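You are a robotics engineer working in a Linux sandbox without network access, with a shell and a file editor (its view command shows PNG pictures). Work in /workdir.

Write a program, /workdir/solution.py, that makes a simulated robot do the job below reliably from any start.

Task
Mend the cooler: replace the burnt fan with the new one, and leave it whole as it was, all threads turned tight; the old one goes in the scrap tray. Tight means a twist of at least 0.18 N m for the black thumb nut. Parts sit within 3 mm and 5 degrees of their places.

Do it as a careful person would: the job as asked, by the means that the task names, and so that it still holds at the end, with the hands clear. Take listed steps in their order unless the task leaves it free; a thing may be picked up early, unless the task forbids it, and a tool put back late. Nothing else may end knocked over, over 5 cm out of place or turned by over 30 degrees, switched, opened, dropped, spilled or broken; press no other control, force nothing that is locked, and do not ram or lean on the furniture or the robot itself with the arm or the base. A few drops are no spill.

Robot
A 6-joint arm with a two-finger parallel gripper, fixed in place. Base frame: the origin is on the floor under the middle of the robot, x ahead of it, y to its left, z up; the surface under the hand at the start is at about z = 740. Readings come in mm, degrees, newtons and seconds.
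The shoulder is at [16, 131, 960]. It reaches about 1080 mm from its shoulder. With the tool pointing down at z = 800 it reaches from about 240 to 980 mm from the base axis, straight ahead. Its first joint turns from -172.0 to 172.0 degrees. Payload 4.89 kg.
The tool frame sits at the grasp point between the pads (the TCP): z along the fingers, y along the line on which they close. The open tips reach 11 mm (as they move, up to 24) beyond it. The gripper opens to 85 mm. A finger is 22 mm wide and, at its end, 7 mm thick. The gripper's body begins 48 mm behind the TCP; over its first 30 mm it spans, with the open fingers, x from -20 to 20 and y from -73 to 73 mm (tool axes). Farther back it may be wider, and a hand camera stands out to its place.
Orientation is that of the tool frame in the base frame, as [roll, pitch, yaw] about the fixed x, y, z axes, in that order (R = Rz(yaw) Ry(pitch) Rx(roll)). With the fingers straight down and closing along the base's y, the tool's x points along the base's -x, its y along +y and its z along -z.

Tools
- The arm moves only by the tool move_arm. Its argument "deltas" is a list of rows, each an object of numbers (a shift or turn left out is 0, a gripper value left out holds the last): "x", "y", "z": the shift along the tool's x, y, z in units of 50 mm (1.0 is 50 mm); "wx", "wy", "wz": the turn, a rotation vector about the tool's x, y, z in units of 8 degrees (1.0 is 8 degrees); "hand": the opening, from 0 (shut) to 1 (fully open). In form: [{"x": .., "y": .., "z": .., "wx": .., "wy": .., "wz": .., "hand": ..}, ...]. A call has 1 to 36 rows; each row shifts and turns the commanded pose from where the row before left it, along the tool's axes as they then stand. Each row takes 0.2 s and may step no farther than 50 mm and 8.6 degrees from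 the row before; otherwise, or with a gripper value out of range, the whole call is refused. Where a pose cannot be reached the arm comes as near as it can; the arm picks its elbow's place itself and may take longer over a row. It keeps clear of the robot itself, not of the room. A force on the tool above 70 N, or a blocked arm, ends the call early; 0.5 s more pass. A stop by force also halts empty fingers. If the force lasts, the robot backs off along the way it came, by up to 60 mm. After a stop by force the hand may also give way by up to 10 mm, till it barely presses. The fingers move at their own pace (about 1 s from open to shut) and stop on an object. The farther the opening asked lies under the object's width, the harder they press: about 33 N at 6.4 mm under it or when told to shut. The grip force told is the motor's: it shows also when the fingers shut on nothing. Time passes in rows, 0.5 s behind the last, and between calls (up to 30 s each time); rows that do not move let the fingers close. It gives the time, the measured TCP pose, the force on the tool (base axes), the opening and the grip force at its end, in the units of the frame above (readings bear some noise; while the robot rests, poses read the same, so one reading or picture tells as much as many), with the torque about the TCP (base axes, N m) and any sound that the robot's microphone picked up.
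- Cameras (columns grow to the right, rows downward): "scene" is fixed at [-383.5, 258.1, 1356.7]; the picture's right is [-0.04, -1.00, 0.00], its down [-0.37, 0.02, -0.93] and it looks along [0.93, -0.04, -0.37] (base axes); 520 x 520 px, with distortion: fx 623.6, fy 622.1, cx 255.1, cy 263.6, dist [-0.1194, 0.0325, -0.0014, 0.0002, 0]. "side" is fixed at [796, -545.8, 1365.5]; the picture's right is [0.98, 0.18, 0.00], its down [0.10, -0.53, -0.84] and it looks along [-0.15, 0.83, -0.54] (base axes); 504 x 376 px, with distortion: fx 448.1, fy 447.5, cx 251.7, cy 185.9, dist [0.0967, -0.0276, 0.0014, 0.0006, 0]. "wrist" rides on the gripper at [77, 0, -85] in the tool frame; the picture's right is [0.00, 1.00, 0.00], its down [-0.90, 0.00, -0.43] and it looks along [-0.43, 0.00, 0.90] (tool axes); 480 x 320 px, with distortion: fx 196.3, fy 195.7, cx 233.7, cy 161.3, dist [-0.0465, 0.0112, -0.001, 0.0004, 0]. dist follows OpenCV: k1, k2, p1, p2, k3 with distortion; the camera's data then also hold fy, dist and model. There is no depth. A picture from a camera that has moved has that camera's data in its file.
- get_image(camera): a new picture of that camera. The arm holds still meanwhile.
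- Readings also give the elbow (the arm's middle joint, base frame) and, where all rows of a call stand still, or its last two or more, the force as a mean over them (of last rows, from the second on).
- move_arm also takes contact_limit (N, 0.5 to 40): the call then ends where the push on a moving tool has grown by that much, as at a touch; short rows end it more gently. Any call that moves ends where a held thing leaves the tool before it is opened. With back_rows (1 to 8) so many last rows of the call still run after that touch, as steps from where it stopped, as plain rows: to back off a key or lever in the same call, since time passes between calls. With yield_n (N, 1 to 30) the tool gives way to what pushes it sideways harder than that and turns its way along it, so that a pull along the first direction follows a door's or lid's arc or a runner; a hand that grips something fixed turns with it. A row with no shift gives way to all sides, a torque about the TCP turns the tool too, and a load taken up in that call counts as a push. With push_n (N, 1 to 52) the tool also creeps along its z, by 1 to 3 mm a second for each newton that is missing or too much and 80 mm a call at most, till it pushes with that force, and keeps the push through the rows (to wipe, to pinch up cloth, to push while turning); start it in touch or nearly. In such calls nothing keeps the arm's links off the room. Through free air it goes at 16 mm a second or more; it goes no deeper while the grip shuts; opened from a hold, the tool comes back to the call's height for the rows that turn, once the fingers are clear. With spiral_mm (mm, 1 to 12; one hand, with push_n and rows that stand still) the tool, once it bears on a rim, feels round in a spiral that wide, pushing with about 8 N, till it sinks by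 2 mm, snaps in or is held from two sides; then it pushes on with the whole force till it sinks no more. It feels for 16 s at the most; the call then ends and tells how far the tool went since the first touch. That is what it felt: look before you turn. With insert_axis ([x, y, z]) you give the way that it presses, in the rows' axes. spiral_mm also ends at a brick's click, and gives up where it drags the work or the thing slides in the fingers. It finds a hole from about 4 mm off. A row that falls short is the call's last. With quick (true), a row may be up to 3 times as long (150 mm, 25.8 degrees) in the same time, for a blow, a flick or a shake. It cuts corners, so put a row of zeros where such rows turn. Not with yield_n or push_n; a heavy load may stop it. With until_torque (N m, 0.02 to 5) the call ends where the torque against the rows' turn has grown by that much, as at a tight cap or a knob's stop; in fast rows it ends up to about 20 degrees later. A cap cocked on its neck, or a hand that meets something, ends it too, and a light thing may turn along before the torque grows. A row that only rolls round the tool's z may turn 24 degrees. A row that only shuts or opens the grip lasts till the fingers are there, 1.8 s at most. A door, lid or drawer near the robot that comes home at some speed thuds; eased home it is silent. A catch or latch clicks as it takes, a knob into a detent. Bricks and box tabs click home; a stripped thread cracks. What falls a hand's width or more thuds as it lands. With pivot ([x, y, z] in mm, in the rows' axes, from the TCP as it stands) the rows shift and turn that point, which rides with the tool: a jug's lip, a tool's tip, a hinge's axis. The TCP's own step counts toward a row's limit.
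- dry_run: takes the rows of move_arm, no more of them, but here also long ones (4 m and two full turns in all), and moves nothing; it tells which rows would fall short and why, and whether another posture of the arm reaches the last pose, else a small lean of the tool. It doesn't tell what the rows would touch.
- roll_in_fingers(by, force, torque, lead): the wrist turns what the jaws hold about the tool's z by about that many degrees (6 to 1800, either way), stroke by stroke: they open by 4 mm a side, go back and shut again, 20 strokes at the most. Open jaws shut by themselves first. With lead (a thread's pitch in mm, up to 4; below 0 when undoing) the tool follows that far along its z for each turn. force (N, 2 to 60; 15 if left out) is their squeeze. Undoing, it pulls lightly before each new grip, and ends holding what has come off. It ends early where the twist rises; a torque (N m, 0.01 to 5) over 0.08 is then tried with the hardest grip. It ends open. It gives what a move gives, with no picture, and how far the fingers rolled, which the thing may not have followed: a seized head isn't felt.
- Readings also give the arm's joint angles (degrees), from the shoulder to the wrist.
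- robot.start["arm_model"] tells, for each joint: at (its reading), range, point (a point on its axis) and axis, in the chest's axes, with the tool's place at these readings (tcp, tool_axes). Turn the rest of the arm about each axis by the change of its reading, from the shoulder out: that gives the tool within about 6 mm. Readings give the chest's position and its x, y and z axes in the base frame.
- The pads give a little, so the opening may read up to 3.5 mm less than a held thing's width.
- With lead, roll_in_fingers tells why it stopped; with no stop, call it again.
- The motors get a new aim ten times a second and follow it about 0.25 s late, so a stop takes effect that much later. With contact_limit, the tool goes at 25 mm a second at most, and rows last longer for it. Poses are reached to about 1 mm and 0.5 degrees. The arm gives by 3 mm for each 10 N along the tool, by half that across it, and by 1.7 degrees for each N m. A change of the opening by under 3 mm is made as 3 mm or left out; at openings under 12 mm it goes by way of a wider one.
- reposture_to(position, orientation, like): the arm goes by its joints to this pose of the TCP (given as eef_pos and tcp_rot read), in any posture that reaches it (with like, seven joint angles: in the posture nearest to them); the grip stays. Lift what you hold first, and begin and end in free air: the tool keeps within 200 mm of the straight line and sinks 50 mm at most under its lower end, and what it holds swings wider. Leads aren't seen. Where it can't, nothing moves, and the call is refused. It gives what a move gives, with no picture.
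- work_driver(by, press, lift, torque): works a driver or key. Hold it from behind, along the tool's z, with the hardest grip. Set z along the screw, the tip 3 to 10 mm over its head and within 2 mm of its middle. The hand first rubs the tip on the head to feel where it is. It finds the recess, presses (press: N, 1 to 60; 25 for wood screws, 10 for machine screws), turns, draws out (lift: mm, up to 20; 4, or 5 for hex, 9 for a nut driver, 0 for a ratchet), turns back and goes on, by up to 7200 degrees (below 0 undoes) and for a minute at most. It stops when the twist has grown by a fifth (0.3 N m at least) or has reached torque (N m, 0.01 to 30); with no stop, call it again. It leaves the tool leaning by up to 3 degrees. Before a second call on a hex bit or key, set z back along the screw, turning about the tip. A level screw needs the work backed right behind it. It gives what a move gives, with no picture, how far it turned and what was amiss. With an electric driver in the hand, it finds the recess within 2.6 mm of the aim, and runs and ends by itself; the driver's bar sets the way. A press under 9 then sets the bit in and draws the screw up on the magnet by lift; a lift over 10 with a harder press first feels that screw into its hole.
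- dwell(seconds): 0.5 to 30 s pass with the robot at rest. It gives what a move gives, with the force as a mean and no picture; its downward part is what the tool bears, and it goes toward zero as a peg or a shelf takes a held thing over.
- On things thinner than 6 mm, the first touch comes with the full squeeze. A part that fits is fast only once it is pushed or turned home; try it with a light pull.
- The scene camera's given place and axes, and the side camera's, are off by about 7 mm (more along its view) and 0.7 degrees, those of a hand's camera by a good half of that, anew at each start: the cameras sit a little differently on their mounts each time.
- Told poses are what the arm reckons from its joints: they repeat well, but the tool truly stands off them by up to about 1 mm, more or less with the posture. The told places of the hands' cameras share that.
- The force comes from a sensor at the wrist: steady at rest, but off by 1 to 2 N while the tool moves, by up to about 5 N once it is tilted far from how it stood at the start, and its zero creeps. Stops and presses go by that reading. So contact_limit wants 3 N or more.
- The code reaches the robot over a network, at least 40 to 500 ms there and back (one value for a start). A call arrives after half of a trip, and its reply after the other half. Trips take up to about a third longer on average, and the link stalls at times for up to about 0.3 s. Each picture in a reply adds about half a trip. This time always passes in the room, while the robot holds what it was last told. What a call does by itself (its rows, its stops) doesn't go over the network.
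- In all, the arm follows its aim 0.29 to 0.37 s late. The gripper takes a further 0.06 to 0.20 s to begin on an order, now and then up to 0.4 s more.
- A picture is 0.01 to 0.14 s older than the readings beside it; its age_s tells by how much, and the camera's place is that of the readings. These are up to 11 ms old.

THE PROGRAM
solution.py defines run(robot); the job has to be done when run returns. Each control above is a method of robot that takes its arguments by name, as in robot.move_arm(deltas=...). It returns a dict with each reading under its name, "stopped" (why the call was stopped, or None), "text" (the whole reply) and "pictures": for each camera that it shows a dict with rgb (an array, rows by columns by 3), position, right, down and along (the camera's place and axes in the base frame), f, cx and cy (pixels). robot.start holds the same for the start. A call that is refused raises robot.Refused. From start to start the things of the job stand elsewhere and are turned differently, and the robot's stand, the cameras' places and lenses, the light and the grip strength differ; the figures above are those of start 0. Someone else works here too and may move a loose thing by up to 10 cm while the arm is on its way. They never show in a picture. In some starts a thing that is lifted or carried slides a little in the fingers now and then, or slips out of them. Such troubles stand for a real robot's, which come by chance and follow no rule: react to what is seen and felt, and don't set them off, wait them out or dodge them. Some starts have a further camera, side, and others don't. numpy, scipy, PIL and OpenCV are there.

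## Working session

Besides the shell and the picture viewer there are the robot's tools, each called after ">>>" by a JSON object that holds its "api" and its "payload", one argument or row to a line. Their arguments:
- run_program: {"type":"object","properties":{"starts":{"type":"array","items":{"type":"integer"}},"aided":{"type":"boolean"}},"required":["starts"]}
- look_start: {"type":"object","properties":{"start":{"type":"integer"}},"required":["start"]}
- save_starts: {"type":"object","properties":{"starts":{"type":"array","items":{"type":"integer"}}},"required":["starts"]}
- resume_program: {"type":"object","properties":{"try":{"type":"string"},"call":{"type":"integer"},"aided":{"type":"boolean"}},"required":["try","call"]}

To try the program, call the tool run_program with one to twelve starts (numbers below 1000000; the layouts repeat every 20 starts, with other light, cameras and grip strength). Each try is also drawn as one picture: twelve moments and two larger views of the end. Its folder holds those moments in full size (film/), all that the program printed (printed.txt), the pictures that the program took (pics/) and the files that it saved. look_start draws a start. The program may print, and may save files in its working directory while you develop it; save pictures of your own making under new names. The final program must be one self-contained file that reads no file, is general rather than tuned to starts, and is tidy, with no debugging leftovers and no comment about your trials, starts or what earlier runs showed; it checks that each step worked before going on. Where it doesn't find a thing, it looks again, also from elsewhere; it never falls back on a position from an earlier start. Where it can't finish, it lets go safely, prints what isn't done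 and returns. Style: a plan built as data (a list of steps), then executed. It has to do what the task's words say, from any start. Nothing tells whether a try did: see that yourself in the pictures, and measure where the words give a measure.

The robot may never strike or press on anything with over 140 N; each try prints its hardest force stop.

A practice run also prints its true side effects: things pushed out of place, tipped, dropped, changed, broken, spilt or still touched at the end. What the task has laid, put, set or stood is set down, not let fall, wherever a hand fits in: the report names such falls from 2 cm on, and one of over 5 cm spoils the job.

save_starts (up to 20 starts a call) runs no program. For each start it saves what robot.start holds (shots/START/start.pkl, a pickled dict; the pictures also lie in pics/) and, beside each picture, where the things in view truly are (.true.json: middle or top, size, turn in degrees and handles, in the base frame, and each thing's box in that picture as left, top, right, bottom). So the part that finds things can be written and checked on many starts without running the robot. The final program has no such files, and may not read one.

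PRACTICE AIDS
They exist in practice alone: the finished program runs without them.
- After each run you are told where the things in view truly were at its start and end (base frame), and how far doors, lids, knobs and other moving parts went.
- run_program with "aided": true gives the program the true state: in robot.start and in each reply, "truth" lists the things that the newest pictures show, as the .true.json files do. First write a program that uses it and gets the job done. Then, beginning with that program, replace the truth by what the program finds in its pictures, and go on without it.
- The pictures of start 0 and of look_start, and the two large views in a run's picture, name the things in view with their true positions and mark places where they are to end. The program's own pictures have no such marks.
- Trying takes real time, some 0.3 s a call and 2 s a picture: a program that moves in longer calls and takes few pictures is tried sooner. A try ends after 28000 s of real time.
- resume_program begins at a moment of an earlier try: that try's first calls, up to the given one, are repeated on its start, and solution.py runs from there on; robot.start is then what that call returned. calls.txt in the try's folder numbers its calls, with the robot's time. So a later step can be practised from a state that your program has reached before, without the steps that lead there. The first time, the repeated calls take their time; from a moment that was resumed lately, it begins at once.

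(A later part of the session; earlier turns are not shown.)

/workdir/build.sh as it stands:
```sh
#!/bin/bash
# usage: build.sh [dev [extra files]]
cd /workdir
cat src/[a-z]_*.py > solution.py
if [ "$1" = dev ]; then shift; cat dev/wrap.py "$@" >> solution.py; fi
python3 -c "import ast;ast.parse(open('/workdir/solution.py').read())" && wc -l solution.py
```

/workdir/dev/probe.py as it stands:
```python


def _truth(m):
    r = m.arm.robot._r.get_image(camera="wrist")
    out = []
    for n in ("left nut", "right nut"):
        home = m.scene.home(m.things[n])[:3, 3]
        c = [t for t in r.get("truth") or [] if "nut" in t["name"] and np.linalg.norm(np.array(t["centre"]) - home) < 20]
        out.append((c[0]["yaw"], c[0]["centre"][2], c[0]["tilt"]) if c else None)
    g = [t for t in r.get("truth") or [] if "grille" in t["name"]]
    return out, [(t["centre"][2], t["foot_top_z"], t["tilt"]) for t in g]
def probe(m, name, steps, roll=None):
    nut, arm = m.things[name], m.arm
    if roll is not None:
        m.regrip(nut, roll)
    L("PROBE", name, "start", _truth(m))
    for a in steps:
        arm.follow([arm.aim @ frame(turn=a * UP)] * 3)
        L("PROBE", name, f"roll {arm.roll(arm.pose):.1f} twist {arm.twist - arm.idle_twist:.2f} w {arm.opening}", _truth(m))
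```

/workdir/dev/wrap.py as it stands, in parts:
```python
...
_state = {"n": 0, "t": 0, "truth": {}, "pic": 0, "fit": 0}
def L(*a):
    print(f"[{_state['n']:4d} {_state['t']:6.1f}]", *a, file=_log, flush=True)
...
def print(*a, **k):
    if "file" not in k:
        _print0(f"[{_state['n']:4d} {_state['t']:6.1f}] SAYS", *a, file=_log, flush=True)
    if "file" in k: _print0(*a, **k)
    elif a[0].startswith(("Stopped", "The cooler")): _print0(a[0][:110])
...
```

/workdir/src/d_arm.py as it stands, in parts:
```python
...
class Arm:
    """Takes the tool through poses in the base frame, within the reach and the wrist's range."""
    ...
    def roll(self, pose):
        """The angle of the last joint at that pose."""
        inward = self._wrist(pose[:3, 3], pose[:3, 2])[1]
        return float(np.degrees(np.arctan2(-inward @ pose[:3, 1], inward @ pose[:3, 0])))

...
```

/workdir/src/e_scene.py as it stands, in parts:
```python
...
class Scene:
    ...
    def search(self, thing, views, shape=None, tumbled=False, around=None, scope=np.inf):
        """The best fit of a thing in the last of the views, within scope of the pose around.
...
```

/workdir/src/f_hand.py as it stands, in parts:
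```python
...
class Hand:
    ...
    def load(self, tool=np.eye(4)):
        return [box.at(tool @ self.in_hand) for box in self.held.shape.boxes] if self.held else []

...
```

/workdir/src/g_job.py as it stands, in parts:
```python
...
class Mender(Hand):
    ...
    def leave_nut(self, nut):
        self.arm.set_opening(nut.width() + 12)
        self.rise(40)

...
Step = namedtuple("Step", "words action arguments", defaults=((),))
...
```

```bash
cd /workdir && python3 - <<'E'
import pickle,glob
for r in sorted(glob.glob('/workdir/runs/016_start*'))+sorted(glob.glob('/workdir/runs/019_start*')):
    f=sorted(glob.glob(r+'/v*.pkl'))[-1]
    d=pickle.load(open(f,'rb'))
    g=[t for t in d['truth'] or [] if 'grille' in t['name']]
    if not g: continue
    print(r[-12:],[(t['centre'],(t['yaw']-g[0]['yaw']+180)%360-180) for t in d['truth'] or [] if 'nut' in t['name']], g[0]['centre'], g[0]['foot_top_z'], g[0]['yaw'])
E
awk '/STEP screw down the left nut/,/STEP check that the burnt/' runs/016_start41/log.txt | grep -E "STEP|wz': 4.0|until|'hand'" | sed -e 's/-> \[\([^]]*\)\] \[[^]]*\]/-> [\1]/' | cut -c1-190
```

```text
/016_start40 [([417.0, 307.0, 748.0], 109.0), ([656.0, 64.0, 748.0], 128.0)] [401.0, 50.0, 744.0] [740.0, 749.0] -45.0
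/016_start41 [([630.0, -68.0, 854.0], 25.0), ([630.0, -232.0, 853.0], -12.0)] [630.0, -150.0, 840.0] [836.0, 845.0] -90.0
/016_start43 [([680.0, -218.0, 854.0], 30.0), ([680.0, -382.0, 853.0], -8.0)] [680.0, -300.0, 840.0] [836.0, 845.0] -90.0
/016_start44 [([730.0, -168.0, 854.0], 24.0), ([730.0, -332.0, 853.0], -13.0)] [730.0, -250.0, 840.0] [836.0, 845.0] -90.0
/016_start46 [([780.0, -218.0, 854.0], 7.0), ([780.0, -382.0, 853.0], -18.0)] [780.0, -300.0, 840.0] [836.0, 845.0] -90.0
/016_start47 [([780.0, -218.0, 854.0], -10.0), ([780.0, -382.0, 853.0], -30.0)] [781.0, -300.0, 840.0] [836.0, 845.0] -90.0
/016_start48 [([561.0, -130.0, 748.0], 114.0), ([550.0, -460.0, 748.0], 114.0)] [602.0, -299.0, 749.0] [740.0, 758.0] -90.0
/016_start54 [([482.0, 5.0, 748.0], -61.0), ([680.0, -268.0, 854.0], 26.0)] [680.0, -351.0, 840.0] [836.0, 845.0] -89.0
/019_start11 [([564.0, 327.0, 854.0], 4.0), ([680.0, 211.0, 853.0], 74.0)] [622.0, 269.0, 840.0] [836.0, 845.0] -45.0
/019_start15 [([680.0, -218.0, 854.0], 81.0), ([680.0, -382.0, 853.0], -6.0)] [680.0, -300.0, 840.0] [836.0, 845.0] -90.0
/019_start16 [([510.0, -129.0, 748.0], 114.0), ([492.0, -485.0, 752.0], 23.0)] [320.0, -300.0, 744.0] [740.0, 749.0] -90.0
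/019_start17 [([680.0, -68.0, 854.0], 77.0), ([680.0, -232.0, 853.0], -141.0)] [680.0, -149.0, 840.0] [836.0, 845.0] -90.0
/019_start18 [([564.0, 468.0, 854.0], -7.0), ([680.0, 352.0, 853.0], 102.0)] [622.0, 411.0, 840.0] [836.0, 845.0] -45.0
/019_start20 [([564.0, 327.0, 854.0], 15.0), ([680.0, 211.0, 853.0], -159.0)] [623.0, 269.0, 840.0] [836.0, 845.0] -45.0
/019_start21 [([630.0, -68.0, 854.0], 65.0), ([630.0, -232.0, 853.0], -16.0)] [630.0, -150.0, 840.0] [836.0, 845.0] -90.0
/019_start23 [([680.0, -218.0, 854.0], -78.0), ([680.0, -382.0, 853.0], -7.0)] [681.0, -300.0, 840.0] [836.0, 845.0] -90.0
/019_start26 [([780.0, -218.0, 854.0], 117.0), ([780.0, -382.0, 853.0], 45.0)] [781.0, -300.0, 840.0] [836.0, 845.0] -90.0
/019_start30 [([630.0, -68.0, 854.0], -160.0), ([630.0, -232.0, 853.0], -3.0)] [631.0, -150.0, 840.0] [836.0, 845.0] -90.0
/019_start34 [([680.0, -268.0, 854.0], -104.0), ([680.0, -432.0, 853.0], -17.0)] [680.0, -350.0, 840.0] [836.0, 845.0] -90.0
s/019_start9 [([662.0, -121.0, 794.0], 13.0), ([680.0, -282.0, 853.0], 0.0)] [680.0, -199.0, 841.0] [836.0, 846.0] -90.0
[ 543  982.4] STEP screw down the left nut cpu 117 rss 201
[ 544  983.4]    move 1 {} {'hand': np.float64(37.6)} -> [629.9, -231.9, 911.9] F[0.92, 0.69, 0.04] T[-0.07, 0.12, -0.03] w38.0 j84.7  
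[ 550  994.9]    move 1 {} {'hand': np.float64(15.6)} -> [629.6, -67.5, 872.3] F[0.91, 1.36, 0.74] T[-0.2, 0.02, 0.0] w25.2 j-166.2  
[ 551  996.5]    move 14 {'z': 0.9, 'wz': 332.0} {'until_torque': 0.15} -> [629.9, -67.4, 872.1] F[-1.6, 1.6, 3.2] T[-0.04, -0.1, -0.12] w24.0 j-93.4 STOP stopped in row 4: the torque grew b
[ 552  997.9]    move 1 {} {'hand': np.float64(37.6)} -> [629.9, -67.4, 872.1] F[0.36, 0.77, 0.67] T[-0.13, 0.02, -0.01] w38.0 j-93.5  
[ 553 1000.2] STEP tighten the right nut cpu 117 rss 201
[ 554 1001.2]    move 1 {} {'hand': np.float64(37.6)} -> [629.7, -67.1, 911.9] F[0.57, 0.75, -0.01] T[-0.08, 0.03, -0.02] w38.0 j-93.5  
[ 563 1015.5]    move 1 {} {'hand': np.float64(15.6)} -> [629.7, -231.4, 871.1] F[0.94, 1.11, 0.15] T[-0.07, 0.02, -0.04] w24.4 j-165.7  
[ 564 1016.9]    move 3 {'wz': 4.0} {} -> [629.6, -231.3, 871.1] F[0.83, 0.86, 0.65] T[-0.16, 0.14, 0.2] w24.0 j-162.2  
[ 565 1018.2]    move 3 {'wz': 4.0} {} -> [629.6, -231.2, 871.1] F[0.51, 0.81, 0.61] T[-0.12, 0.11, 0.14] w24.0 j-158.4  
[ 566 1019.6]    move 3 {'wz': 4.0} {} -> [629.6, -231.3, 871.1] F[0.63, 0.57, 0.56] T[-0.19, 0.11, 0.22] w24.0 j-154.4  
[ 567 1021.0]    move 3 {'wz': 4.0} {} -> [629.6, -231.2, 871.1] F[0.54, 0.46, 0.93] T[0.0, -0.14, 0.22] w24.0 j-150.5  
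[ 568 1022.3]    move 3 {'wz': 4.0} {} -> [629.7, -231.2, 871.1] F[0.49, 0.37, 1.01] T[0.05, -0.06, 0.21] w24.0 j-146.6  
[ 569 1023.7]    move 3 {'wz': 4.0} {} -> [629.7, -231.2, 871.1] F[0.46, 0.5, 0.79] T[-0.22, -0.09, 0.33] w24.0 j-142.4  
[ 570 1025.0]    move 3 {'wz': 4.0} {} -> [629.7, -231.2, 871.1] F[0.49, 0.4, 0.83] T[-0.19, 0.0, 0.31] w24.0 j-138.7  
[ 571 1026.4]    move 3 {'wz': 4.0} {} -> [629.8, -231.2, 871.1] F[0.24, 0.46, 0.86] T[-0.26, -0.12, 0.37] w24.0 j-134.6  
[ 572 1027.5]    move 1 {} {'hand': np.float64(37.6)} -> [629.8, -231.2, 871.0] F[0.21, 0.58, 0.21] T[-0.08, -0.06, -0.01] w37.2 j-134.0  
[ 573 1029.9] STEP tighten the left nut cpu 117 rss 201
[ 574 1030.8]    move 1 {} {'hand': np.float64(37.6)} -> [629.7, -231.0, 911.5] F[0.39, 0.76, -0.16] T[-0.13, 0.04, -0.04] w37.2 j-134.0  
[ 580 1040.4]    move 1 {} {'hand': np.float64(15.6)} -> [630.0, -67.7, 871.4] F[-0.65, -0.53, 0.93] T[-0.14, 0.1, 0.01] w25.6 j-165.6  
[ 581 1041.7]    move 3 {'wz': 4.0} {} -> [630.0, -67.7, 871.4] F[-0.23, 0.19, 3.05] T[-0.14, 0.05, 0.16] w25.6 j-162.1  
[ 582 1043.1]    move 3 {'wz': 4.0} {} -> [630.0, -67.7, 871.4] F[0.42, 0.51, 3.42] T[-0.23, 0.11, 0.13] w25.6 j-158.1  
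[ 583 1044.5]    move 3 {'wz': 4.0} {} -> [630.0, -67.7, 871.4] F[0.32, 0.52, 3.64] T[-0.06, 0.03, 0.12] w25.6 j-154.4  
[ 584 1045.8]    move 3 {'wz': 4.0} {} -> [630.0, -67.7, 871.4] F[0.22, 0.74, 3.79] T[-0.07, 0.01, 0.15] w25.6 j-150.5  
[ 585 1047.2]    move 3 {'wz': 4.0} {} -> [630.1, -67.8, 871.3] F[0.38, 0.71, 3.87] T[-0.16, 0.11, 0.21] w25.6 j-146.5  
[ 586 1048.5]    move 3 {'wz': 4.0} {} -> [630.0, -67.7, 871.2] F[0.46, 0.69, 2.26] T[-0.16, 0.02, 0.23] w26.0 j-142.2  
[ 587 1049.9]    move 3 {'wz': 4.0} {} -> [630.0, -67.7, 871.2] F[0.5, 0.78, 0.69] T[-0.14, -0.08, 0.15] w26.0 j-138.2  
[ 588 1051.3]    move 3 {'wz': 4.0} {} -> [630.0, -67.7, 871.2] F[0.39, 0.82, 0.99] T[-0.18, -0.03, 0.2] w26.0 j-134.1  
[ 589 1052.6]    move 3 {'wz': 4.0} {} -> [630.0, -67.6, 871.1] F[0.46, 0.8, 0.64] T[-0.09, 0.13, 0.21] w26.0 j-130.3  
[ 590 1054.0]    move 3 {'wz': 4.0} {} -> [630.0, -67.6, 870.8] F[0.47, 0.88, 0.51] T[-0.11, 0.15, 0.19] w26.0 j-126.3  
[ 591 1055.3]    move 3 {'wz': 4.0} {} -> [629.7, -67.6, 870.6] F[0.22, 0.93, 0.73] T[-0.07, 0.12, 0.13] w26.0 j-122.2  
[ 592 1056.7]    move 3 {'wz': 4.0} {} -> [629.6, -67.6, 870.3] F[0.33, 0.88, 0.37] T[-0.06, 0.06, 0.09] w25.6 j-118.2  
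[ 593 1058.9]    move 3 {'wz': 4.0} {} -> [629.7, -67.5, 870.1] F[0.55, 0.96, -0.2] T[-0.09, -0.11, 0.0] w25.2 j-114.2  
[ 594 1060.2]    move 3 {'wz': 4.0} {} -> [629.7, -67.6, 870.1] F[0.19, 0.55, -3.41] T[-0.16, -0.11, -0.04] w24.8 j-110.0  
[ 595 1062.2]    move 3 {'wz': 4.0} {} -> [629.7, -67.7, 870.2] F[-0.13, 0.46, -3.58] T[0.01, 0.14, -0.09] w24.4 j-106.0  
[ 596 1063.5]    move 3 {'wz': 4.0} {} -> [629.7, -67.7, 870.2] F[0.03, 0.84, -3.7] T[-0.31, 0.11, 0.21] w24.0 j-102.3  
[ 597 1064.9]    move 3 {'wz': 4.0} {} -> [629.7, -67.7, 870.2] F[0.02, 0.77, -3.6] T[-0.04, 0.29, 0.19] w24.0 j-98.4  
[ 598 1066.2]    move 3 {'wz': 4.0} {} -> [629.7, -67.7, 870.2] F[0.07, 0.72, -3.91] T[-0.02, 0.25, 0.19] w24.0 j-94.3  
[ 599 1067.6]    move 3 {'wz': 4.0} {} -> [629.7, -67.7, 870.2] F[0.16, 0.78, -3.73] T[0.04, 0.33, 0.23] w24.0 j-90.5  
[ 600 1069.1]    move 3 {'wz': 4.0} {} -> [629.8, -67.7, 870.2] F[0.0, 0.7, -3.77] T[-0.38, 0.06, 0.26] w24.0 j-86.5  
[ 601 1070.4]    move 3 {'wz': 4.0} {} -> [629.8, -67.7, 870.2] F[-0.06, 0.59, -3.62] T[-0.1, 0.24, 0.22] w24.0 j-82.7  
[ 602 1071.8]    move 3 {'wz': 4.0} {} -> [629.8, -67.7, 870.2] F[0.06, 0.47, -3.68] T[0.0, -0.04, 0.2] w24.0 j-78.7  
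[ 603 1073.1]    move 3 {'wz': 4.0} {} -> [629.8, -67.7, 870.2] F[-0.12, 0.6, -3.92] T[-0.09, -0.04, 0.32] w24.0 j-74.5  
[ 604 1074.5]    move 3 {'wz': 4.0} {} -> [629.8, -67.7, 870.3] F[0.18, 0.64, -3.64] T[0.07, -0.05, 0.21] w24.0 j-70.7  
[ 605 1075.8]    move 3 {'wz': 4.0} {} -> [629.8, -67.7, 870.3] F[-0.12, 0.67, -3.65] T[-0.08, 0.1, 0.35] w24.0 j-66.5  
[ 606 1078.0]    move 1 {} {'hand': np.float64(37.6)} -> [629.8, -67.6, 871.2] F[0.45, 0.84, -0.75] T[-0.11, 0.11, -0.02] w38.0 j-65.9  
[ 607 1080.4] STEP check that the right nut is still tight cpu 117 rss 201
[ 608 1081.3]    move 1 {} {'hand': np.float64(37.6)} -> [629.9, -67.5, 910.6] F[0.61, 0.96, -0.01] T[-0.13, 0.07, 0.0] w38.0 j-65.9  
[ 614 1091.3]    move 1 {} {'hand': np.float64(15.6)} -> [629.9, -231.6, 870.9] F[0.84, 1.19, 1.07] T[-0.09, -0.17, 0.04] w25.6 j-166.1  
[ 615 1092.7]    move 3 {'wz': 4.0} {} -> [629.8, -231.4, 870.7] F[0.42, 1.01, 0.77] T[-0.13, 0.01, 0.29] w25.6 j-162.7  
[ 616 1094.0]    move 3 {'wz': 4.0} {} -> [629.8, -231.4, 870.3] F[0.34, 0.75, 0.45] T[-0.23, 0.09, 0.2] w26.0 j-158.6  
[ 617 1096.2]    move 3 {'wz': 4.0} {} -> [630.0, -231.3, 869.9] F[0.58, 0.76, 0.08] T[-0.24, 0.27, 0.06] w25.6 j-154.2  
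[ 618 1097.5]    move 3 {'wz': 4.0} {} -> [630.0, -231.3, 869.8] F[0.2, 0.38, -2.99] T[-0.01, -0.1, 0.04] w25.6 j-150.2  
[ 619 1098.9]    move 3 {'wz': 4.0} {} -> [630.0, -231.4, 869.7] F[0.21, 0.58, -3.07] T[-0.07, -0.03, 0.07] w25.2 j-145.9  
[ 620 1100.8]    move 3 {'wz': 4.0} {} -> [630.1, -231.6, 869.7] F[0.32, 0.39, -2.63] T[-0.24, 0.26, -0.12] w24.8 j-141.7  
[ 621 1102.2]    move 3 {'wz': 4.0} {} -> [630.1, -231.6, 869.7] F[1.36, -0.61, -2.95] T[-0.02, -0.07, 0.13] w24.4 j-138.1  
[ 622 1103.5]    move 3 {'wz': 4.0} {} -> [630.0, -231.4, 869.8] F[0.1, 1.04, -2.66] T[-0.27, 0.09, 0.32] w24.0 j-134.8  
[ 623 1104.8]    move 3 {'wz': 4.0} {} -> [630.0, -231.3, 869.7] F[-0.12, 1.01, -2.83] T[-0.23, -0.14, 0.46] w24.4 j-130.7  
[ 624 1107.9]    move 1 {} {'hand': np.float64(37.6)} -> [629.9, -231.6, 868.6] F[0.38, 0.76, 0.41] T[-0.05, 0.13, 0.0] w37.2 j-130.2  
[ 625 1110.2] STEP check that the burnt fan still lies in the tray cpu 117 rss 201
```

```bash
cd /workdir && python3 - <<'E'
import pickle,glob,re
for r in ['016_start41','016_start43','016_start44','016_start46','016_start47','019_start15','019_start21']:
    r='/workdir/runs/'+r
    log=open(r+'/log.txt').read()
    for f in sorted(glob.glob(r+'/v*.pkl'))[-4:]:
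        d=pickle.load(open(f,'rb'))
        t0=re.search(r'\[\s*\d+\s+([\d.]+)\]\s+look '+f[-8:-4],log).group(1)
        print(r[-11:],f[-8:],t0,[(t['centre'],t['yaw']) for t in d['truth'] or [] if 'nut' in t['name']])
E
head -5 runs/024_start41/log.txt | cut -c1-220; ls runs/024_start41; sed -n '630,645p' runs/024_start41/calls.txt;  sed -n '630,645p' runs/016_start41/calls.txt
```

```text
016_start41 v073.pkl 1113.2 [([630.0, -68.0, 854.0], -65.0), ([630.0, -232.0, 853.0], -102.0)]
016_start41 v074.pkl 1114.7 [([630.0, -68.0, 854.0], -65.0), ([630.0, -232.0, 853.0], -102.0)]
016_start41 v075.pkl 1116.4 [([630.0, -68.0, 854.0], -65.0), ([630.0, -232.0, 853.0], -102.0)]
016_start41 v076.pkl 1121.5 [([630.0, -68.0, 854.0], -65.0), ([630.0, -232.0, 853.0], -102.0)]
016_start43 v082.pkl 1194.2 [([680.0, -218.0, 854.0], -60.0), ([680.0, -382.0, 853.0], -98.0)]
016_start43 v083.pkl 1195.8 [([680.0, -218.0, 854.0], -60.0), ([680.0, -382.0, 853.0], -98.0)]
016_start43 v084.pkl 1197.5 [([680.0, -218.0, 854.0], -60.0), ([680.0, -382.0, 853.0], -98.0)]
016_start43 v085.pkl 1202.8 [([680.0, -218.0, 854.0], -60.0), ([680.0, -382.0, 853.0], -98.0)]
016_start44 v078.pkl 1243.0 [([730.0, -168.0, 854.0], -66.0), ([730.0, -332.0, 853.0], -103.0)]
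016_start44 v079.pkl 1244.6 [([730.0, -168.0, 854.0], -66.0), ([730.0, -332.0, 853.0], -103.0)]
016_start44 v080.pkl 1246.4 [([730.0, -168.0, 854.0], -66.0), ([730.0, -332.0, 853.0], -103.0)]
016_start44 v081.pkl 1251.5 [([730.0, -168.0, 854.0], -66.0), ([730.0, -332.0, 853.0], -103.0)]
016_start46 v088.pkl 1281.8 [([780.0, -218.0, 854.0], -83.0), ([780.0, -382.0, 853.0], -108.0)]
016_start46 v089.pkl 1283.4 [([780.0, -218.0, 854.0], -83.0), ([780.0, -382.0, 853.0], -108.0)]
016_start46 v090.pkl 1285.3 [([780.0, -218.0, 854.0], -83.0), ([780.0, -382.0, 853.0], -108.0)]
016_start46 v091.pkl 1290.6 [([780.0, -218.0, 854.0], -83.0), ([780.0, -382.0, 853.0], -108.0)]
016_start47 v067.pkl 1018.8 [([780.0, -218.0, 854.0], -100.0), ([780.0, -382.0, 853.0], -120.0)]
016_start47 v068.pkl 1020.3 [([780.0, -218.0, 854.0], -100.0), ([780.0, -382.0, 853.0], -120.0)]
016_start47 v069.pkl 1021.8 [([780.0, -218.0, 854.0], -100.0), ([780.0, -382.0, 853.0], -120.0)]
016_start47 v070.pkl 1029.5 [([780.0, -218.0, 854.0], -100.0), ([780.0, -382.0, 853.0], -120.0)]
019_start15 v114.pkl 1899.2 [([680.0, -218.0, 854.0], -9.0), ([680.0, -382.0, 853.0], -96.0)]
019_start15 v115.pkl 1900.9 [([680.0, -218.0, 854.0], -9.0), ([680.0, -382.0, 853.0], -96.0)]
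019_start15 v116.pkl 1902.5 [([680.0, -218.0, 854.0], -9.0), ([680.0, -382.0, 853.0], -96.0)]
019_start15 v117.pkl 1907.7 [([680.0, -218.0, 854.0], -9.0), ([680.0, -382.0, 853.0], -96.0)]
019_start21 v102.pkl 1955.6 [([630.0, -68.0, 854.0], -25.0), ([630.0, -232.0, 853.0], -106.0)]
019_start21 v103.pkl 1957.6 [([630.0, -68.0, 854.0], -25.0), ([630.0, -232.0, 853.0], -106.0)]
019_start21 v104.pkl 1959.6 [([630.0, -68.0, 854.0], -25.0), ([630.0, -232.0, 853.0], -106.0)]
019_start21 v105.pkl 1966.3 [([630.0, -68.0, 854.0], -25.0), ([630.0, -232.0, 853.0], -106.0)]
[   0    0.0] STEP experiment cpu 1 rss 86
[   1 1155.6]    move dwell {'seconds': 30} -> [686.3, -138.6, 1075.2] [-179.0, -0.8, -169.5] F[0.52, 0.75, -0.11] T[-0.14, 0.04, -0.01] w85.2  
[   1 1155.6]  > regrip left nut 0
[   2 1157.4]    move 1 {} {'hand': np.float64(37.6)} -> [686.3, -138.6, 1075.2] [-179.0, -0.8, -169.5] F[0.5, 0.76, -0.15] T[-0.13, 0.04, -0.02] w37.6 j-34.5  
[   2 1157.4]  > travel (630.2,-67.6,911.5 h-165.7 t180.0)
calls.txt
film
film.png
log.txt
pics
printed.txt
solution.py
state_0104.pkl
630 1109.9 s get_image
631 1111.3 s dwell
632 1111.5 s get_image
633 1116.0 s move_arm
634 1117.2 s dwell
635 1117.5 s get_image
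636 1118.7 s move_arm
637 1123.5 s move_arm
638 1123.6 s get_image
639 1124.9 s dwell
640 1155.6 s dwell
641 1157.4 s move_arm
642 1159.2 s move_arm
643 1160.3 s move_arm
644 1162.2 s move_arm
645 1164.4 s move_arm
630 1114.9 s get_image
631 1116.4 s dwell
632 1116.5 s get_image
633 1120.4 s move_arm
634 1121.5 s dwell
635 1121.8 s get_image
636 1123.0 s move_arm
637 1127.8 s move_arm
```

```bash
cd /workdir && cat > /tmp/e4.py <<'E'
_follow0 = Arm.follow
def _follow(self, poses, *a, **k):
    r = _follow0(self, poses, *a, **k)
    if (len(poses) == 3 and self.opening < 28 and _state.get("on")) or "until_torque" in k:
        L("PROBE tight", f"roll {self.roll(self.pose):.1f} twist {self.twist - self.idle_twist:.2f} w {self.opening}", _truth(_state["mender"]))
    return r
Arm.follow = _follow
def _on(m): _state["on"] = True
def _exp(m):
    _state["on"] = False
    m.arm.robot.dwell(seconds=30)
    L("PROBE wait", _truth(m))
    m.arm.robot.dwell(seconds=30)
    probe(m, "left nut", [1.5]*20, 0)
    m.leave_nut(m.things["left nut"])
    probe(m, "right nut", [1.5]*20, 0)
    m.leave_nut(m.things["right nut"])
PLAN = PLAN[18:21] + [Step("on", _on)] + PLAN[21:24] + [Step("experiment", _exp)]
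ATTEMPTS = 2
RESUME=("016_start41",416,(0,9),None)
E
./build.sh dev dev/probe.py dev/resume.py /tmp/e4.py
```

```text
2006 solution.py
```

>>> {"api": "resume_program", "payload": {
  "try": "016_start41",
  "call": 416,
  "aided": true
}}

```text
start 41: the program ran to its end; ended at 1298 s after 388 calls; force stops 0; side effects: none; picture: runs/025_start41/film.png
truly, at the start (base frame, mm): fan middle [630.0, -106.0, 800.0], turned -90.0 degrees; fan middle [644.0, -333.0, 754.0], turned -99.0 degrees; fan middle [630.0, -194.0, 800.0], turned -90.0 degrees; blue fan frame middle [630.0, -150.0, 819.0], turned -90.0 degrees; yellow filter cassette middle [630.0, -150.0, 830.0], turned -90.0 degrees; fan grille middle [630.0, -150.0, 840.0], turned -90.0 degrees; black thumb nut middle [630.0, -68.0, 853.0], turned -90.0 degrees; black thumb nut middle [630.0, -232.0, 853.0], turned -90.0 degrees; burnt fan middle [630.0, -150.0, 800.0], turned -90.0 degrees; scrap tray top [702.0, -451.0, 744.0], turned 106.0 degrees; scrap tray middle [702.0, -451.0, 755.0], turned 106.0 degrees
truly, at the end (base frame, mm): fan middle [630.0, -106.0, 800.0], turned -90.0 degrees; fan middle [630.0, -150.0, 800.0], turned 0.0 degrees; fan middle [630.0, -194.0, 800.0], turned -90.0 degrees; blue fan frame middle [631.0, -150.0, 819.0], turned -90.0 degrees; yellow filter cassette middle [630.0, -151.0, 830.0], turned -90.0 degrees; fan grille middle [630.0, -150.0, 840.0], turned -90.0 degrees; black thumb nut middle [630.0, -68.0, 854.0], turned -68.0 degrees; black thumb nut middle [630.0, -232.0, 853.0], turned -102.0 degrees; burnt fan middle [703.0, -450.0, 758.0], turned -75.0 degrees; scrap tray top [702.0, -451.0, 744.0], turned 106.0 degrees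; leaflet middle [876.0, -125.0, 873.0], turned -85.0 degrees; scrap tray middle [702.0, -451.0, 755.0], turned 106.0 degrees
t=1298.2 calls=282
```

```bash
cd /workdir && grep -E "PROBE|heard|SAYS|STEP" runs/025_start41/log.txt | cut -c7-135 | sed 's/, \[(840.0, .836.0, 845.0.*//'
```

```text
   0.0] STEP screw on the left nut, loosely cpu 1 rss 87
 808.3] PROBE tight roll 166.0 twist 0.02 w 25.6 ([(-44.0, 858.0, 0), None]
 822.4] PROBE tight roll 166.3 twist 0.00 w 25.6 ([(-16.0, 857.0, 0), None]
 834.1] PROBE tight roll 166.4 twist 0.05 w 24.4 ([(14.0, 856.0, 0), None]
 846.2] PROBE tight roll 166.2 twist 0.02 w 26.0 ([(43.0, 855.0, 0), None]
 857.6] PROBE tight roll 166.3 twist 0.03 w 25.2 ([(70.0, 854.0, 0), None]
 861.5] STEP screw on the right nut cpu 2 rss 118
 921.7] PROBE tight roll 166.0 twist 0.01 w 25.6 ([(70.0, 854.0, 0), (75.0, 857.0, 0)]
 933.7] PROBE tight roll 165.8 twist 0.04 w 25.6 ([(70.0, 854.0, 0), (103.0, 856.0, 0)]
 945.6] PROBE tight roll 166.0 twist 0.02 w 24.0 ([(70.0, 854.0, 0), (135.0, 856.0, 0)]
 957.9] PROBE tight roll 166.1 twist 0.02 w 26.0 ([(70.0, 854.0, 0), (164.0, 855.0, 0)]
 969.5] PROBE tight roll 166.1 twist 0.02 w 25.2 ([(70.0, 854.0, 0), (-169.0, 854.0, 0)]
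 981.9] PROBE tight roll 99.6 twist -0.16 w 24.0 ([(70.0, 854.0, 0), (-68.0, 853.0, 0)], [(840.0, [835.0, 845.0], 0)])
 985.9] STEP screw down the left nut cpu 4 rss 118
1002.9] PROBE tight roll -110.6 twist -0.10 w 24.0 ([(22.0, 854.0, 0), (-67.0, 853.0, 0)]
1006.8] STEP on cpu 4 rss 118
1006.8] STEP tighten the right nut cpu 4 rss 118
1022.3] PROBE tight roll -162.5 twist 0.19 w 24.4 ([(22.0, 854.0, 0), (-71.0, 853.0, 0)], [(840.0, [835.0, 845.0], 0)])
1023.9] PROBE tight roll -158.5 twist 0.28 w 24.4 ([(22.0, 854.0, 0), (-75.0, 853.0, 0)], [(840.0, [835.0, 845.0], 0)])
1025.5] PROBE tight roll -154.5 twist 0.24 w 24.4 ([(22.0, 854.0, 0), (-79.0, 853.0, 0)], [(840.0, [835.0, 845.0], 0)])
1027.1] PROBE tight roll -150.5 twist 0.27 w 24.4 ([(22.0, 854.0, 0), (-83.0, 853.0, 0)], [(840.0, [835.0, 845.0], 0)])
1028.7] PROBE tight roll -146.5 twist 0.32 w 24.4 ([(22.0, 854.0, 0), (-87.0, 853.0, 0)], [(840.0, [835.0, 845.0], 0)])
1030.4] PROBE tight roll -142.6 twist 0.30 w 24.4 ([(22.0, 854.0, 0), (-91.0, 853.0, 0)], [(840.0, [835.0, 845.0], 0)])
1032.0] PROBE tight roll -138.8 twist 0.36 w 24.4 ([(22.0, 854.0, 0), (-94.0, 853.0, 0)], [(840.0, [835.0, 845.0], 0)])
1033.6] PROBE tight roll -134.6 twist 0.34 w 24.8 ([(22.0, 854.0, 0), (-97.0, 853.0, 0)], [(840.0, [835.0, 845.0], 0)])
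1035.2] PROBE tight roll -130.6 twist 0.30 w 25.2 ([(22.0, 854.0, 0), (-97.0, 853.0, 0)], [(840.0, [835.0, 845.0], 0)])
1036.8] PROBE tight roll -126.4 twist 0.32 w 25.6 ([(22.0, 854.0, 0), (-98.0, 853.0, 0)], [(840.0, [835.0, 845.0], 0)])
1038.3] PROBE tight roll -122.7 twist 0.27 w 25.6 ([(22.0, 854.0, 0), (-98.0, 853.0, 0)], [(840.0, [835.0, 845.0], 0)])
1039.9] PROBE tight roll -118.6 twist 0.23 w 26.0 ([(22.0, 854.0, 0), (-99.0, 853.0, 0)], [(840.0, [835.0, 845.0], 0)])
1041.5] PROBE tight roll -114.3 twist 0.21 w 26.0 ([(22.0, 854.0, 0), (-99.0, 853.0, 0)], [(840.0, [835.0, 845.0], 0)])
1043.1] PROBE tight roll -110.3 twist 0.15 w 26.0 ([(22.0, 854.0, 0), (-99.0, 853.0, 0)], [(840.0, [835.0, 845.0], 0)])
1044.7] PROBE tight roll -106.1 twist 0.08 w 25.6 ([(22.0, 854.0, 0), (-99.0, 853.0, 0)], [(840.0, [835.0, 845.0], 0)])
1046.3] PROBE tight roll -102.0 twist -0.01 w 25.2 ([(22.0, 854.0, 0), (-99.0, 853.0, 0)], [(840.0, [835.0, 845.0], 0)])
1047.9] PROBE tight roll -98.0 twist -0.07 w 24.8 ([(22.0, 854.0, 0), (-99.0, 853.0, 0)], [(840.0, [835.0, 845.0], 0)])
1049.5] PROBE tight roll -94.3 twist 0.21 w 24.0 ([(22.0, 854.0, 0), (-99.0, 853.0, 0)], [(840.0, [835.0, 845.0], 0)])
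1051.0] PROBE tight roll -90.7 twist 0.39 w 24.0 ([(22.0, 854.0, 0), (-100.0, 853.0, 0)], [(840.0, [835.0, 845.0], 0)])
1055.0] STEP tighten the left nut cpu 4 rss 118
1067.4] PROBE tight roll -162.3 twist -0.01 w 24.8 ([(22.0, 854.0, 0), (-100.0, 853.0, 0)], [(840.0, [835.0, 845.0], 0)])
1069.2] PROBE tight roll -158.2 twist -0.03 w 24.4 ([(22.0, 854.0, 0), (-100.0, 853.0, 0)], [(840.0, [835.0, 845.0], 0)])
1071.6] PROBE tight roll -154.4 twist 0.08 w 24.0 ([(20.0, 854.0, 0), (-100.0, 853.0, 0)], [(840.0, [835.0, 845.0], 0)])
1073.2] PROBE tight roll -150.4 twist 0.16 w 24.0 ([(17.0, 854.0, 0), (-100.0, 853.0, 0)], [(840.0, [835.0, 845.0], 0)])
1074.9] PROBE tight roll -146.4 twist 0.13 w 24.0 ([(13.0, 854.0, 0), (-100.0, 853.0, 0)], [(840.0, [835.0, 845.0], 0)])
1076.5] PROBE tight roll -142.5 twist 0.15 w 24.0 ([(9.0, 854.0, 0), (-100.0, 853.0, 0)], [(840.0, [835.0, 845.0], 0)])
1078.2] PROBE tight roll -138.4 twist 0.13 w 24.0 ([(5.0, 854.0, 0), (-100.0, 853.0, 0)], [(840.0, [835.0, 845.0], 0)])
1080.0] PROBE tight roll -134.6 twist 0.12 w 24.0 ([(1.0, 854.0, 0), (-100.0, 853.0, 0)], [(840.0, [835.0, 845.0], 0)])
1081.6] PROBE tight roll -130.5 twist 0.20 w 24.0 ([(-3.0, 854.0, 0), (-100.0, 853.0, 0)], [(840.0, [835.0, 845.0], 0)])
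1084.0] PROBE tight roll -126.4 twist 0.11 w 24.0 ([(-7.0, 854.0, 0), (-100.0, 853.0, 0)], [(840.0, [835.0, 845.0], 0)])
1085.6] PROBE tight roll -122.6 twist 0.24 w 24.0 ([(-10.0, 854.0, 0), (-100.0, 853.0, 0)], [(840.0, [835.0, 845.0], 0)])
1087.2] PROBE tight roll -118.6 twist 0.25 w 24.0 ([(-14.0, 854.0, 0), (-100.0, 853.0, 0)]
1088.7] PROBE tight roll -114.7 twist 0.34 w 24.0 ([(-18.0, 854.0, 0), (-100.0, 853.0, 0)]
1090.3] PROBE tight roll -110.8 twist 0.21 w 24.0 ([(-22.0, 854.0, 0), (-100.0, 853.0, 0)]
1091.9] PROBE tight roll -106.8 twist 0.27 w 24.0 ([(-26.0, 854.0, 0), (-100.0, 853.0, 0)]
1093.6] PROBE tight roll -102.8 twist 0.36 w 24.0 ([(-29.0, 854.0, 0), (-100.0, 853.0, 0)]
1095.2] PROBE tight roll -98.9 twist 0.29 w 24.0 ([(-33.0, 854.0, 0), (-100.0, 853.0, 0)]
1096.8] PROBE tight roll -94.9 twist 0.29 w 24.0 ([(-37.0, 854.0, 0), (-100.0, 853.0, 0)]
1098.4] PROBE tight roll -90.7 twist 0.30 w 24.0 ([(-41.0, 854.0, 0), (-100.0, 853.0, 0)]
1100.0] PROBE tight roll -86.9 twist 0.27 w 24.0 ([(-44.0, 854.0, 0), (-100.0, 853.0, 0)]
1101.6] PROBE tight roll -82.8 twist 0.28 w 24.0 ([(-48.0, 854.0, 0), (-100.0, 853.0, 0)]
1103.2] PROBE tight roll -78.9 twist 0.46 w 24.4 ([(-52.0, 854.0, 0), (-100.0, 853.0, 0)]
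1108.0] STEP check that the right nut is still tight cpu 4 rss 118
1120.4] PROBE tight roll -162.3 twist 0.18 w 26.0 ([(-52.0, 854.0, 0), (-100.0, 853.0, 0)]
1122.0] PROBE tight roll -158.2 twist 0.17 w 26.0 ([(-52.0, 854.0, 0), (-100.0, 853.0, 0)]
1123.7] PROBE tight roll -154.3 twist 0.07 w 25.6 ([(-52.0, 854.0, 0), (-100.0, 853.0, 0)]
1125.2] PROBE tight roll -150.2 twist 0.06 w 25.6 ([(-52.0, 854.0, 0), (-100.0, 853.0, 0)]
1126.9] PROBE tight roll -146.3 twist -0.10 w 25.2 ([(-52.0, 854.0, 0), (-100.0, 853.0, 0)]
1129.1] PROBE tight roll -142.0 twist -0.28 w 24.8 ([(-52.0, 854.0, 0), (-100.0, 853.0, 0)]
1130.7] PROBE tight roll -138.5 twist 0.13 w 24.0 ([(-52.0, 854.0, 0), (-100.0, 853.0, 0)]
1132.3] PROBE tight roll -135.1 twist 0.49 w 24.4 ([(-52.0, 854.0, 0), (-100.0, 853.0, 0)]
1136.2] STEP experiment cpu 4 rss 118
1166.9] PROBE wait ([(-52.0, 854.0, 0), (-100.0, 853.0, 0)]
1208.9] PROBE left nut start ([(-52.0, 854.0, 0), (-100.0, 853.0, 0)]
1210.5] PROBE left nut roll 1.5 twist 0.02 w 25.2 ([(-52.0, 854.0, 0), (-100.0, 853.0, 0)]
1212.1] PROBE left nut roll 2.6 twist 0.06 w 24.8 ([(-52.0, 854.0, 0), (-100.0, 853.0, 0)]
1213.7] PROBE left nut roll 4.2 twist 0.04 w 24.8 ([(-52.0, 854.0, 0), (-100.0, 853.0, 0)]
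1215.3] PROBE left nut roll 5.9 twist -0.03 w 24.4 ([(-52.0, 854.0, 0), (-100.0, 853.0, 0)]
1216.9] PROBE left nut roll 7.3 twist 0.12 w 24.4 ([(-52.0, 854.0, 0), (-100.0, 853.0, 0)]
1219.0] PROBE left nut roll 8.7 twist 0.01 w 24.0 ([(-52.0, 854.0, 0), (-100.0, 853.0, 0)]
1220.6] PROBE left nut roll 9.8 twist 0.20 w 24.0 ([(-53.0, 854.0, 0), (-100.0, 853.0, 0)]
1222.2] PROBE left nut roll 11.2 twist 0.37 w 24.0 ([(-53.0, 854.0, 0), (-100.0, 853.0, 0)]
1223.8] PROBE left nut roll 12.8 twist 0.31 w 24.0 ([(-55.0, 854.0, 0), (-100.0, 853.0, 0)]
1225.3] PROBE left nut roll 14.4 twist 0.34 w 24.0 ([(-56.0, 854.0, 0), (-100.0, 853.0, 0)]
1227.7] PROBE left nut roll 16.1 twist 0.34 w 24.0 ([(-57.0, 854.0, 0), (-100.0, 853.0, 0)]
1229.3] PROBE left nut roll 17.1 twist 0.41 w 24.4 ([(-58.0, 854.0, 0), (-100.0, 853.0, 0)]
1231.0] PROBE left nut roll 18.6 twist 0.35 w 24.4 ([(-59.0, 854.0, 0), (-100.0, 853.0, 0)]
1232.5] PROBE left nut roll 20.1 twist 0.45 w 24.4 ([(-61.0, 854.0, 0), (-100.0, 853.0, 0)]
1234.1] PROBE left nut roll 21.7 twist 0.31 w 24.4 ([(-62.0, 854.0, 0), (-100.0, 853.0, 0)]
1235.7] PROBE left nut roll 23.3 twist 0.44 w 24.4 ([(-63.0, 854.0, 0), (-100.0, 853.0, 0)]
1237.2] PROBE left nut roll 24.8 twist 0.37 w 24.4 ([(-64.0, 854.0, 0), (-100.0, 853.0, 0)]
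1238.8] PROBE left nut roll 26.3 twist 0.35 w 24.4 ([(-66.0, 854.0, 0), (-100.0, 853.0, 0)]
1240.4] PROBE left nut roll 27.8 twist 0.39 w 24.4 ([(-67.0, 854.0, 0), (-100.0, 853.0, 0)]
1242.0] PROBE left nut roll 29.4 twist 0.44 w 24.4 ([(-68.0, 854.0, 0), (-100.0, 853.0, 0)]
1260.6] PROBE right nut start ([(-68.0, 854.0, 0), (-100.0, 853.0, 0)]
1262.2] PROBE right nut roll 0.8 twist 0.50 w 24.4 ([(-68.0, 854.0, 0), (-100.0, 853.0, 0)]
1263.8] PROBE right nut roll 2.2 twist 0.33 w 24.4 ([(-68.0, 854.0, 0), (-101.0, 853.0, 0)]
1265.4] PROBE right nut roll 3.6 twist 0.34 w 24.8 ([(-68.0, 854.0, 0), (-101.0, 853.0, 0)]
1267.0] PROBE right nut roll 5.2 twist 0.33 w 24.8 ([(-68.0, 854.0, 0), (-101.0, 853.0, 0)]
1268.6] PROBE right nut roll 6.7 twist 0.30 w 25.2 ([(-68.0, 854.0, 0), (-101.0, 853.0, 0)]
1270.2] PROBE right nut roll 8.3 twist 0.32 w 25.2 ([(-68.0, 854.0, 0), (-101.0, 853.0, 0)]
1271.8] PROBE right nut roll 9.8 twist 0.35 w 25.2 ([(-68.0, 854.0, 0), (-101.0, 853.0, 0)]
1273.4] PROBE right nut roll 11.4 twist 0.40 w 25.6 ([(-68.0, 854.0, 0), (-102.0, 853.0, 0)]
1275.0] PROBE right nut roll 12.6 twist 0.31 w 25.6 ([(-68.0, 854.0, 0), (-102.0, 853.0, 0)]
1276.6] PROBE right nut roll 14.3 twist 0.24 w 25.6 ([(-68.0, 854.0, 0), (-102.0, 853.0, 0)]
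1278.2] PROBE right nut roll 16.0 twist 0.28 w 25.6 ([(-68.0, 854.0, 0), (-102.0, 853.0, 0)]
1279.8] PROBE right nut roll 17.2 twist 0.30 w 26.0 ([(-68.0, 854.0, 0), (-102.0, 853.0, 0)]
1281.4] PROBE right nut roll 18.9 twist 0.35 w 26.0 ([(-68.0, 854.0, 0), (-102.0, 853.0, 0)]
1283.0] PROBE right nut roll 20.6 twist 0.24 w 26.0 ([(-68.0, 854.0, 0), (-102.0, 853.0, 0)]
1284.6] PROBE right nut roll 22.0 twist 0.13 w 26.0 ([(-68.0, 854.0, 0), (-102.0, 853.0, 0)]
1287.0] PROBE right nut roll 23.5 twist 0.06 w 26.0 ([(-68.0, 854.0, 0), (-102.0, 853.0, 0)]
1288.6] PROBE right nut roll 25.0 twist 0.18 w 26.0 ([(-68.0, 854.0, 0), (-102.0, 853.0, 0)]
1290.2] PROBE right nut roll 26.5 twist 0.18 w 26.0 ([(-68.0, 854.0, 0), (-102.0, 853.0, 0)]
1291.8] PROBE right nut roll 28.1 twist 0.19 w 25.6 ([(-68.0, 854.0, 0), (-102.0, 853.0, 0)]
1293.4] PROBE right nut roll 29.7 twist 0.06 w 25.6 ([(-68.0, 854.0, 0), (-102.0, 853.0, 0)]
```

```bash
cd /workdir && python3 - <<'E'
import re,glob
import numpy as np
for d in sorted(glob.glob('runs/016_*')+glob.glob('runs/019_*')+glob.glob('runs/020_*')):
    step='';seq={};idle=0
    for l in open(d+'/log.txt'):
        m=re.search(r'STEP (.*?) cpu',l)
        if m: step=m.group(1)
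        m=re.search(r' T\[(.*?)\] w([\d.]+)',l)
        if not m: continue
        t=float(m.group(1).split(',')[2])
        if 'dwell' in l: idle=t
        if "move 3 {'wz': 4.0}" in l: seq.setdefault(step[:14],[]).append(round(t-idle,2))
    if seq: print(d[5:],' | '.join(f"{k[-5:]} n{len(v)} {v[-5:]}" for k,v in seq.items()))
E
```

```text
016_start41 he ri n8 [0.23, 0.22, 0.34, 0.32, 0.38] | he le n25 [0.24, 0.22, 0.34, 0.23, 0.37] | t the n9 [0.09, -0.1, 0.15, 0.34, 0.48]
016_start43 he ri n5 [0.26, 0.28, 0.33, 0.33, 0.42] | he le n21 [0.3, 0.28, 0.27, 0.3, 0.39] | t the n5 [0.06, 0.1, -0.02, -0.2, 0.4]
016_start44 he ri n8 [0.27, 0.32, 0.29, 0.35, 0.39] | he le n24 [0.25, 0.27, 0.24, 0.36, 0.4] | t the n8 [0.04, 0.07, -0.09, 0.16, 0.43]
016_start46 he ri n9 [0.26, 0.23, 0.32, 0.34, 0.42] | he le n28 [0.31, 0.24, 0.3, 0.31, 0.43] | t the n9 [0.04, 0.03, -0.1, -0.02, 0.37]
016_start47 he ri n12 [0.29, 0.34, 0.34, 0.36, 0.38] | he le n21 [0.3, 0.3, 0.34, 0.29, 0.46] | t the n1 [0.69]
019_start11 he ri n8 [0.26, 0.23, 0.29, 0.34, 0.41] | he le n18 [0.21, 0.24, 0.31, 0.34, 0.43] | t the n9 [0.1, 0.04, -0.02, 0.31, 0.54]
019_start15 he ri n16 [0.01, 0.16, 0.3, 0.34, 0.41] | he le n20 [0.3, 0.3, 0.33, 0.28, 0.44] | t the n5 [0.17, -0.01, 0.02, 0.04, 0.52]
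019_start17 he ri n8 [0.22, 0.3, 0.33, 0.35, 0.4] | he le n24 [0.31, 0.34, 0.36, 0.34, 0.4] | t the n8 [0.12, 0.03, -0.04, 0.25, 0.4]
019_start18 he ri n15 [0.19, 0.13, 0.08, -0.03, 0.36] | he le n24 [0.34, 0.34, 0.35, 0.34, 0.39] | t the n5 [0.14, 0.04, -0.05, 0.2, 0.56]
019_start20 he ri n10 [0.25, 0.34, 0.31, 0.28, 0.39] | he le n15 [0.23, 0.23, 0.23, 0.22, 0.36] | t the n2 [0.34, 0.39]
019_start21 he ri n9 [0.23, 0.28, 0.28, 0.32, 0.38] | he le n26 [0.11, 0.04, 0.08, 0.12, 0.39] | t the n9 [0.1, 0.1, -0.17, -0.06, 0.4]
019_start23 he ri n5 [-0.1, 0.15, 0.32, 0.33, 0.45] | he le n26 [0.35, 0.3, 0.34, 0.33, 0.42] | t the n5 [0.06, -0.02, -0.11, -0.01, 0.41]
019_start26 he ri n16 [0.0, -0.06, 0.21, 0.33, 0.42] | he le n23 [0.27, 0.24, 0.33, 0.32, 0.37] | t the n5 [0.03, 0.05, -0.11, 0.16, 0.47]
019_start30 he ri n6 [0.24, 0.29, 0.33, 0.36, 0.39] | he le n15 [0.22, 0.24, 0.22, 0.25, 0.4] | t the n6 [0.15, 0.1, -0.18, 0.02, 0.44]
019_start34 he ri n18 [0.06, 0.01, -0.03, 0.13, 0.37] | he le n20 [0.27, 0.3, 0.31, 0.28, 0.44] | t the n7 [0.0, -0.06, -0.1, 0.24, 0.47]
020_start60 he ri n11 [0.02, 0.15, 0.28, 0.31, 0.44] | he le n14 [0.31, 0.31, 0.32, 0.33, 0.4] | t the n2 [0.33, 0.39]
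020_start61 he ri n18 [0.04, -0.05, 0.16, 0.34, 0.38] | he le n21 [0.35, 0.33, 0.28, 0.33, 0.39] | t the n7 [0.08, -0.07, 0.02, 0.05, 0.47]
020_start62 he ri n8 [0.26, 0.29, 0.31, 0.35, 0.36] | he le n20 [0.23, 0.29, 0.35, 0.26, 0.41] | t the n8 [0.2, 0.08, -0.17, 0.15, 0.4]
020_start63 he ri n16 [0.03, -0.04, 0.07, 0.3, 0.41] | he le n13 [0.24, 0.29, 0.28, 0.28, 0.37] | t the n5 [0.0, -0.04, -0.03, 0.17, 0.45]
020_start64 he ri n8 [0.32, 0.31, 0.36, 0.36, 0.41] | he le n22 [0.26, 0.27, 0.35, 0.34, 0.39] | t the n8 [0.14, 0.02, -0.06, 0.14, 0.45]
020_start65 he ri n12 [-0.04, -0.05, 0.02, 0.29, 0.42] | he le n16 [0.35, 0.27, 0.35, 0.32, 0.4] | t the n1 [0.44]
020_start66 he ri n13 [0.27, 0.33, 0.33, 0.28, 0.42] | he le n18 [0.22, 0.34, 0.24, 0.32, 0.38] | t the n2 [0.19, 0.48]
020_start67 he ri n7 [0.31, 0.33, 0.31, 0.21, 0.37] | he le n21 [0.29, 0.3, 0.27, 0.32, 0.37] | t the n6 [0.0, -0.17, -0.13, 0.14, 0.47]
020_start68 he ri n19 [0.17, 0.08, -0.04, 0.04, 0.37] | he le n17 [0.3, 0.31, 0.3, 0.28, 0.37] | t the n8 [0.07, -0.13, -0.01, 0.08, 0.42]
020_start69 he ri n9 [0.36, 0.35, 0.32, 0.35, 0.5] | he le n18 [0.29, 0.31, 0.3, 0.32, 0.37] | t the n9 [0.12, -0.06, -0.09, 0.07, 0.51]
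020_start70 he ri n7 [0.29, 0.28, 0.32, 0.35, 0.38] | he le n22 [0.28, 0.28, 0.31, 0.34, 0.37] | t the n7 [0.01, -0.14, -0.17, 0.14, 0.52]
020_start71 he ri n5 [0.16, 0.22, 0.28, 0.32, 0.38] | he le n34 [0.36, 0.33, 0.28, 0.29, 0.5] | t the n5 [0.09, -0.01, -0.09, 0.26, 0.42]
```

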